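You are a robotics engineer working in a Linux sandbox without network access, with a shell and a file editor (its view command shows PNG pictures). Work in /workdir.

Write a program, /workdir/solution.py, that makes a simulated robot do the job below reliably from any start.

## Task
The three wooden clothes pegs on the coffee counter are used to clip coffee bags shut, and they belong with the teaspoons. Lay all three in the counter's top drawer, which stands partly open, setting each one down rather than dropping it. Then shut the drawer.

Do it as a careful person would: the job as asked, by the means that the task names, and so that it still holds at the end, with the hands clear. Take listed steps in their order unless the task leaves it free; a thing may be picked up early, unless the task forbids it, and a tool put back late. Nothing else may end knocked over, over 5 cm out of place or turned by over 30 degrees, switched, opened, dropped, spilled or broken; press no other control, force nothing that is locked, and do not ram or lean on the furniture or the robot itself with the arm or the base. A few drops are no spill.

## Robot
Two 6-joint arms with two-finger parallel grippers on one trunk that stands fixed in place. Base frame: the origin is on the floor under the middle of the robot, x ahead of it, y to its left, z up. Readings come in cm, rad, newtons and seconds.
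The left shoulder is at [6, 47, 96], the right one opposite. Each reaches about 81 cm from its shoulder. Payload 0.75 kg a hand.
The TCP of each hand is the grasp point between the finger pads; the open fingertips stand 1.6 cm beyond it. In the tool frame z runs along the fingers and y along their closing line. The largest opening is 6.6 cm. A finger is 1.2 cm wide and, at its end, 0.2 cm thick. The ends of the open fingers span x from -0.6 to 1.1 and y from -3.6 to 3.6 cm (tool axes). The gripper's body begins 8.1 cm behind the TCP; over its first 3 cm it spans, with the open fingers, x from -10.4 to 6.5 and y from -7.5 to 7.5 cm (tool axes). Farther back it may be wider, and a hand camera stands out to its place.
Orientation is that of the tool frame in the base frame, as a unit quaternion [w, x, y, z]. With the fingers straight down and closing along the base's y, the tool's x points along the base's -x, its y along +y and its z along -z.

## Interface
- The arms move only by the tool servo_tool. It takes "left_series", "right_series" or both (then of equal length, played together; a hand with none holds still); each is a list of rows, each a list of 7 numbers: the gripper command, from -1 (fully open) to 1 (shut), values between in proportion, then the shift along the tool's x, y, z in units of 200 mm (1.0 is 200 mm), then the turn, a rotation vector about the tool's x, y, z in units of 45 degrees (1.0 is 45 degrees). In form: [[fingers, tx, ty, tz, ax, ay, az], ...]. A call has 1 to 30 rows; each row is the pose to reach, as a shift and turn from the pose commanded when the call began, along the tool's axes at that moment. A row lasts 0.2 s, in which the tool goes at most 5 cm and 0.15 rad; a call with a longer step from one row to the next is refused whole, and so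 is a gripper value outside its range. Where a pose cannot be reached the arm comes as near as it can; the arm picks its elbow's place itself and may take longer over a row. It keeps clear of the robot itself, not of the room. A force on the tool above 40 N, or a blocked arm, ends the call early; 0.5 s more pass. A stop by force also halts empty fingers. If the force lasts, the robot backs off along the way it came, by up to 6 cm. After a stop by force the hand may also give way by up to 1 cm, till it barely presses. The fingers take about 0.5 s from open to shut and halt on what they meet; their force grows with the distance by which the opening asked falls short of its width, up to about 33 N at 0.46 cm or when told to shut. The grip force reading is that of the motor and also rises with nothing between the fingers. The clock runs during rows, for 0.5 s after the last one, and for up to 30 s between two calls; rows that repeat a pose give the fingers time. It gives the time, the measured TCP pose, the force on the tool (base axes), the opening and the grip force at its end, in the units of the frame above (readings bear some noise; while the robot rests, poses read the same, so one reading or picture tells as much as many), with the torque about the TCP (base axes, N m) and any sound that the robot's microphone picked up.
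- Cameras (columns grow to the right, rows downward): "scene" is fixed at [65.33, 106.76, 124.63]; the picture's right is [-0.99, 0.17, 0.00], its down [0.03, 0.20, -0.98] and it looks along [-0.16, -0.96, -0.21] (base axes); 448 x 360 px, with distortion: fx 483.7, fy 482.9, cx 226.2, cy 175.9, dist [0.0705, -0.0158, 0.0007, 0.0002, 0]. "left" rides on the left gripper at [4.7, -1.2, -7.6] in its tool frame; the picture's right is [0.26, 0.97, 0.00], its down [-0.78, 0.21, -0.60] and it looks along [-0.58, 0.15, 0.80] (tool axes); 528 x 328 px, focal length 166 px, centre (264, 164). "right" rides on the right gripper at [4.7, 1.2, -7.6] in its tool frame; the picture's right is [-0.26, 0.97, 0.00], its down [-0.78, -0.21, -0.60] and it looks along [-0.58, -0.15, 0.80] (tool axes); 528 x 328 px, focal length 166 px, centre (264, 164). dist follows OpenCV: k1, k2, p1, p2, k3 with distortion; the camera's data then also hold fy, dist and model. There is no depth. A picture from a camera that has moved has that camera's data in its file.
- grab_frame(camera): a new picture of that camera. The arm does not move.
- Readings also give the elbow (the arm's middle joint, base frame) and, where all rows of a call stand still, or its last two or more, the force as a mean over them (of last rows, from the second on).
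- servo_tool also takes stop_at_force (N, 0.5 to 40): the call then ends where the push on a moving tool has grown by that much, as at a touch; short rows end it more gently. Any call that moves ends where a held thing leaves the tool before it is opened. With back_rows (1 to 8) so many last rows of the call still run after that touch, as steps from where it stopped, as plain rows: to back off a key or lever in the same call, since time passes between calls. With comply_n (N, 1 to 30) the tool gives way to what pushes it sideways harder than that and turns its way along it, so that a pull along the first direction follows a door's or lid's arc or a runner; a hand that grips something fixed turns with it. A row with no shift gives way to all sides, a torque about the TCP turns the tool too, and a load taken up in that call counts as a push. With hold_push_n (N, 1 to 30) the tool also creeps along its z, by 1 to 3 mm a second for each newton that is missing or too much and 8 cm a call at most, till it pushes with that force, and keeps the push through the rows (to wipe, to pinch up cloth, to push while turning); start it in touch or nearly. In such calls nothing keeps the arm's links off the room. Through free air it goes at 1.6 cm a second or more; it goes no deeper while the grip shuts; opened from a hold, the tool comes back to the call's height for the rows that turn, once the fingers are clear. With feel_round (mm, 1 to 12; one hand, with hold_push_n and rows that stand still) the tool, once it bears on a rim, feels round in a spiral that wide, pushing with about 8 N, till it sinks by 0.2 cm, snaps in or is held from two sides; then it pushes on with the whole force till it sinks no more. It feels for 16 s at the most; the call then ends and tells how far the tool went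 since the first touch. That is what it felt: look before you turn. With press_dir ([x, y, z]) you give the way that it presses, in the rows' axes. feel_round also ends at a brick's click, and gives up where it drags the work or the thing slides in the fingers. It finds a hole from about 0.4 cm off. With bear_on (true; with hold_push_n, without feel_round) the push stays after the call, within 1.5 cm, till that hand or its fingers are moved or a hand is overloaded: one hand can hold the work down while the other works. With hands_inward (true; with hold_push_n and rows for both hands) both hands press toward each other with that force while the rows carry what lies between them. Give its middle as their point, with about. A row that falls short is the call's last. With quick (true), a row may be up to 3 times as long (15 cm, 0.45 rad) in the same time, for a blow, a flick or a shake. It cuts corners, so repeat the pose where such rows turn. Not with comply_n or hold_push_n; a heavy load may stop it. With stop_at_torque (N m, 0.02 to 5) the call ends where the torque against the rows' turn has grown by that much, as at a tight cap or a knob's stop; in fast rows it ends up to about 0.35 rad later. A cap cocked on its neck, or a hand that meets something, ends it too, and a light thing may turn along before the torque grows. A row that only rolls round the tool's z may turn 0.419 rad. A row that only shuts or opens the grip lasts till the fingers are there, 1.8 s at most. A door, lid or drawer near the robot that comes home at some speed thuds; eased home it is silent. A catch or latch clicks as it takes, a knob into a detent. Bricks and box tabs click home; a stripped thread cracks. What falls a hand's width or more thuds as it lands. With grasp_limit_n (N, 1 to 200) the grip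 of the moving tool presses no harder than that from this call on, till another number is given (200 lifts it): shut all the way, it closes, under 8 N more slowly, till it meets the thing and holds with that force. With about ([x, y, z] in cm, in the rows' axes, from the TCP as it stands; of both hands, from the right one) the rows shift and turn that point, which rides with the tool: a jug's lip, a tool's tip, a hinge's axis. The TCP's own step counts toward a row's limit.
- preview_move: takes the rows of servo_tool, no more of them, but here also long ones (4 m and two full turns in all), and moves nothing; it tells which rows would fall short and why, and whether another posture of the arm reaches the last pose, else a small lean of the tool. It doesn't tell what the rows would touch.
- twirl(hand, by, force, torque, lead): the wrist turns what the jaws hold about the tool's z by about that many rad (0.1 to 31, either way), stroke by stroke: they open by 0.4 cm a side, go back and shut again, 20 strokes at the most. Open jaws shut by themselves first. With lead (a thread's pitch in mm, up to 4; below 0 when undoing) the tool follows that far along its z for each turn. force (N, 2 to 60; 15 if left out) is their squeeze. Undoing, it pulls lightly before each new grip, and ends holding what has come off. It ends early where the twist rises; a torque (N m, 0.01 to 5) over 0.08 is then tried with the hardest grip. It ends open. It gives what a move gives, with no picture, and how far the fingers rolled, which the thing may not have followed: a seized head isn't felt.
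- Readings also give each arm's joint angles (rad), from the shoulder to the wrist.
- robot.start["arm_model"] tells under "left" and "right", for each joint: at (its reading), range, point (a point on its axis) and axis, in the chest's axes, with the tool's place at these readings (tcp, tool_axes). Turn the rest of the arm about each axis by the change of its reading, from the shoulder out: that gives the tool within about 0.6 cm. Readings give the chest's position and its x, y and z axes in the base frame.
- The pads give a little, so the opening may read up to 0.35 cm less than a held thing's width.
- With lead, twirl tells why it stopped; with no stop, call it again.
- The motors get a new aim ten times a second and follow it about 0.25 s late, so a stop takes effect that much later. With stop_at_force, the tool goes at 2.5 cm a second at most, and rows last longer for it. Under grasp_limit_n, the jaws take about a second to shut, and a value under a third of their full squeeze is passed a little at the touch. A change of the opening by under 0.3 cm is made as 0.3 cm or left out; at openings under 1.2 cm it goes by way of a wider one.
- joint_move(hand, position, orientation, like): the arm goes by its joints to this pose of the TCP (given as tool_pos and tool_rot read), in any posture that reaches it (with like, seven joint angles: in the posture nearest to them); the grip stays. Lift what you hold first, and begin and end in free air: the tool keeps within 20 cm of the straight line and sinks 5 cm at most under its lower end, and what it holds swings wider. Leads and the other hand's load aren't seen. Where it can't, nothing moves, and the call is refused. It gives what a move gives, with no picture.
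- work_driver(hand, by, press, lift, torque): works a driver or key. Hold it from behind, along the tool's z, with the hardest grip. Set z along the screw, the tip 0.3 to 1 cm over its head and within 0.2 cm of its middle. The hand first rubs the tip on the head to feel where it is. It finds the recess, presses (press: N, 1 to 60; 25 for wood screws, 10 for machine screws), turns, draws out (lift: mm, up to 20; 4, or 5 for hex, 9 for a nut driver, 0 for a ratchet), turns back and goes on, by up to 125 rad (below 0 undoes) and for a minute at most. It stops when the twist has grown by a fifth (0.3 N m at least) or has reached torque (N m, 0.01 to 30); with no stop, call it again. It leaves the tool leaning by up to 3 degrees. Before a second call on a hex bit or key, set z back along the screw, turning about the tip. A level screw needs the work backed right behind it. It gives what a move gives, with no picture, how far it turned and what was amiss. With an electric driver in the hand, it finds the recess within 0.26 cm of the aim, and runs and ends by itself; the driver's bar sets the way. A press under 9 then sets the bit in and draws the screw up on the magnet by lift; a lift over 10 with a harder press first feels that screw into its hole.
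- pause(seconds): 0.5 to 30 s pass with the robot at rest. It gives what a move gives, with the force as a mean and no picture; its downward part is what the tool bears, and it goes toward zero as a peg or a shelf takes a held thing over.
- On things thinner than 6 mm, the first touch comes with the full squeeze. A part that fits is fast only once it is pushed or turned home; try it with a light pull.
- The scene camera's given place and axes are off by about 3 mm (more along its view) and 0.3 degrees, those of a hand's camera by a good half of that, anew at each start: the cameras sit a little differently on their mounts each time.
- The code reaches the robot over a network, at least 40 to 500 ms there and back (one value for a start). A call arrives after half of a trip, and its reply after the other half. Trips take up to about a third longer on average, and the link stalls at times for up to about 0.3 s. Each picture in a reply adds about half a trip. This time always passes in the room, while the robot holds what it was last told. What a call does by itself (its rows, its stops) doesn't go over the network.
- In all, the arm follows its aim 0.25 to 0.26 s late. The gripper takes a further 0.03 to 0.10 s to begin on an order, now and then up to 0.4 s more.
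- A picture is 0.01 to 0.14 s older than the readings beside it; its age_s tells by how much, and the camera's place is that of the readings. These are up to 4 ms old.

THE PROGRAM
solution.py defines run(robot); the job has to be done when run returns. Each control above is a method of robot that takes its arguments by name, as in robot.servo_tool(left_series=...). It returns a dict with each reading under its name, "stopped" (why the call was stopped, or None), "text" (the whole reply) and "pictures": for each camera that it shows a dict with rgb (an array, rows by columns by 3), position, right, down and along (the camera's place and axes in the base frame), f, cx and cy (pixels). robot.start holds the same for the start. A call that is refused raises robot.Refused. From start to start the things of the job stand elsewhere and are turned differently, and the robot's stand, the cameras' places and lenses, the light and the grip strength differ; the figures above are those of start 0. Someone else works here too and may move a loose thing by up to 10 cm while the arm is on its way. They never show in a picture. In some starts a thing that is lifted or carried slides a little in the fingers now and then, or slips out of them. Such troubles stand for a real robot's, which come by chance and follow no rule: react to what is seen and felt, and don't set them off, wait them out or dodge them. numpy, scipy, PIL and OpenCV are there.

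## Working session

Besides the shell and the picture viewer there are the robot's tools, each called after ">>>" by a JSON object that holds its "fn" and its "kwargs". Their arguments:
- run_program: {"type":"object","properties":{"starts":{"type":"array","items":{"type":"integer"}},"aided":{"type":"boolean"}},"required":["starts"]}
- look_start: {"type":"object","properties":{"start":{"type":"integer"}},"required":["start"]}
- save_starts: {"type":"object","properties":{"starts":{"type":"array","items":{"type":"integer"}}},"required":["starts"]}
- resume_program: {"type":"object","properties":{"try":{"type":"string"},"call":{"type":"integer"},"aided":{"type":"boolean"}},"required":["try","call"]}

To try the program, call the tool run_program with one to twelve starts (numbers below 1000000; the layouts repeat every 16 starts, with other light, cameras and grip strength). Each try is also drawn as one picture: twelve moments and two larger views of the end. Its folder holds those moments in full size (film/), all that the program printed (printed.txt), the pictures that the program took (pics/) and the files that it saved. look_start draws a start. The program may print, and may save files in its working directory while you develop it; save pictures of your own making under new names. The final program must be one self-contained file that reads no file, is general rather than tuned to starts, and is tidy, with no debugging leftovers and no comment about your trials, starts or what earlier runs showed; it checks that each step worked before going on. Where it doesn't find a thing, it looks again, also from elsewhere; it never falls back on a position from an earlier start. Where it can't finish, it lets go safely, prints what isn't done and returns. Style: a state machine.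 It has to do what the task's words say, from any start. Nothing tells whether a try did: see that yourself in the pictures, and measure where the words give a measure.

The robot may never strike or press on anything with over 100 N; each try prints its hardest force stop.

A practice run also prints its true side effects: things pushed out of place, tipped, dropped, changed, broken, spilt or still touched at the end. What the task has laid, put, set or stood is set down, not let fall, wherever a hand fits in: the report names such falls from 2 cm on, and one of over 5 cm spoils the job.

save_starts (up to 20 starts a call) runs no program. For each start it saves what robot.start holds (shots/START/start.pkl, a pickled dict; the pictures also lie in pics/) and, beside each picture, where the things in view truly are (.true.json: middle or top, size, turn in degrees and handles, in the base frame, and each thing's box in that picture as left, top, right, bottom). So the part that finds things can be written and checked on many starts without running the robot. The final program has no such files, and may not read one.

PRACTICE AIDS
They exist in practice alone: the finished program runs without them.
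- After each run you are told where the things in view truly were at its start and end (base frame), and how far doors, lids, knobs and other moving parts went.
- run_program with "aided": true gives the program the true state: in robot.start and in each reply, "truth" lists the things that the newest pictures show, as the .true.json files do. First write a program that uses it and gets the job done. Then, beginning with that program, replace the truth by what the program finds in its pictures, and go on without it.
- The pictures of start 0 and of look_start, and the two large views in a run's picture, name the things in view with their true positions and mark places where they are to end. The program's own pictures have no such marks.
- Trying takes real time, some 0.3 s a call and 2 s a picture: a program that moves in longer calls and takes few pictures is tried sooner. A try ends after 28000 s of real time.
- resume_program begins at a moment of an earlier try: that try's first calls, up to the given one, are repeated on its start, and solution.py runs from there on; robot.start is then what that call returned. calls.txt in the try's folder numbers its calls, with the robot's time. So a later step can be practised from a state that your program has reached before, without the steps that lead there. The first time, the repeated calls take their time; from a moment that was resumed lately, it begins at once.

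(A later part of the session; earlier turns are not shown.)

View /workdir/dev/v037.png

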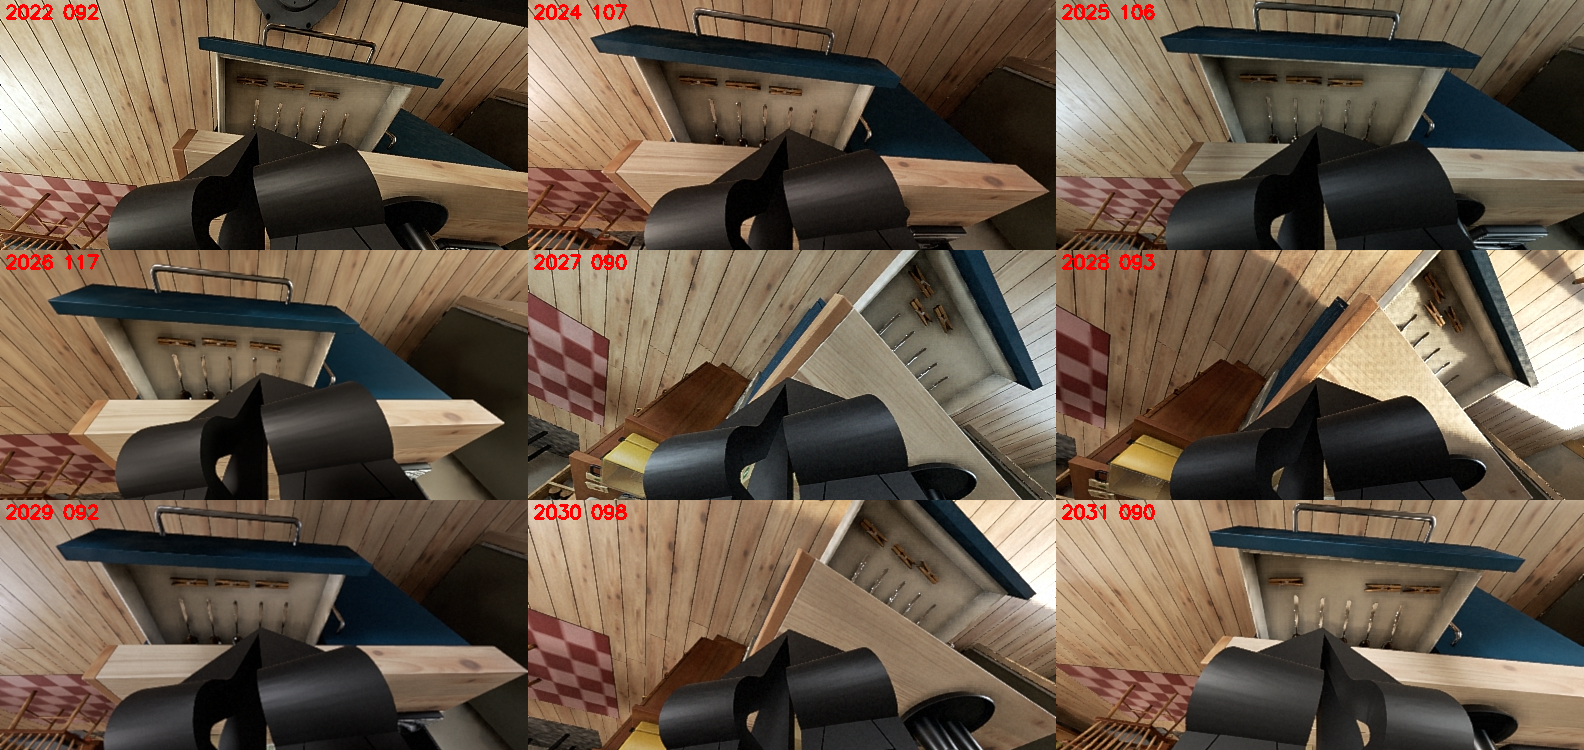

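View /workdir/dev/v038.png

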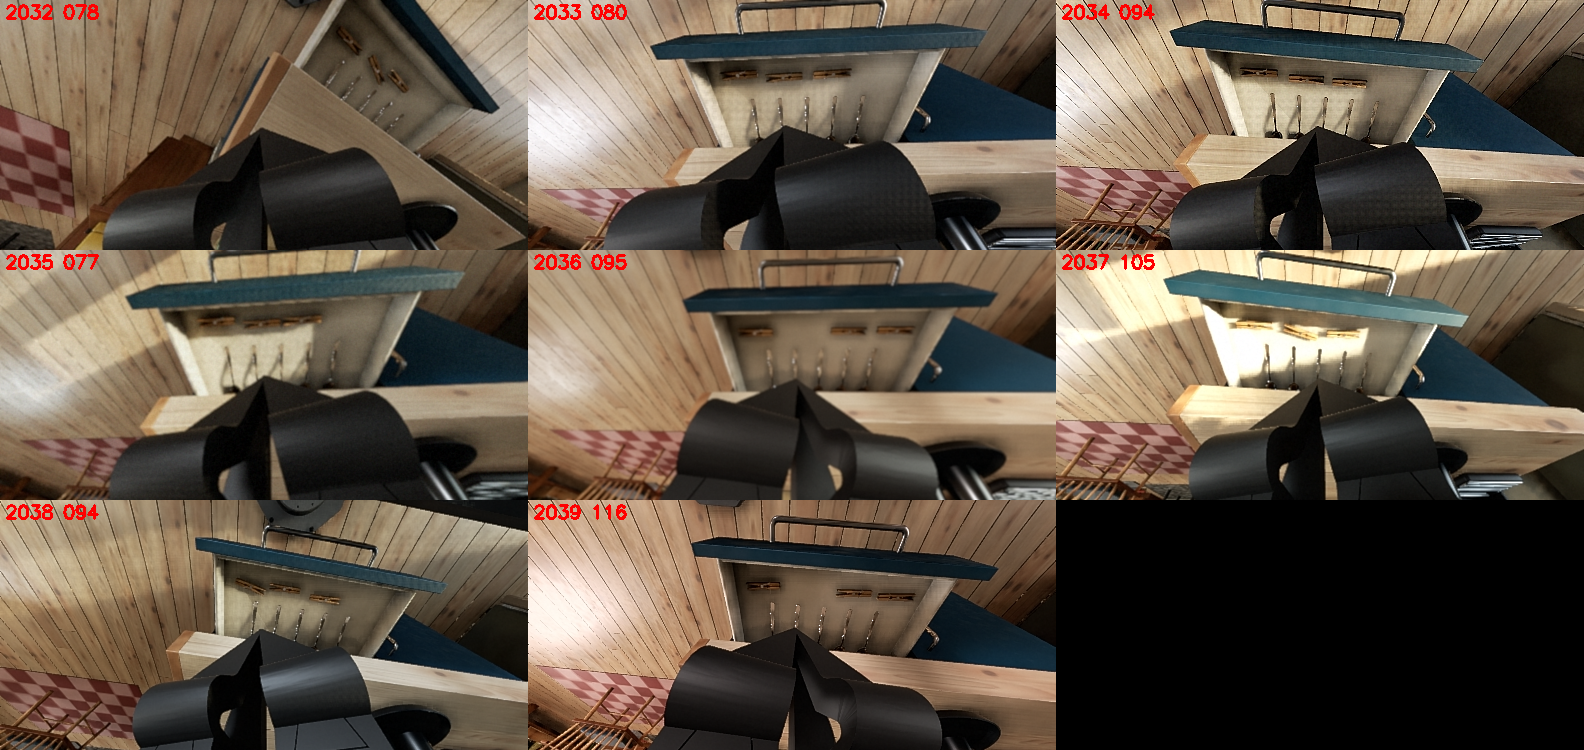

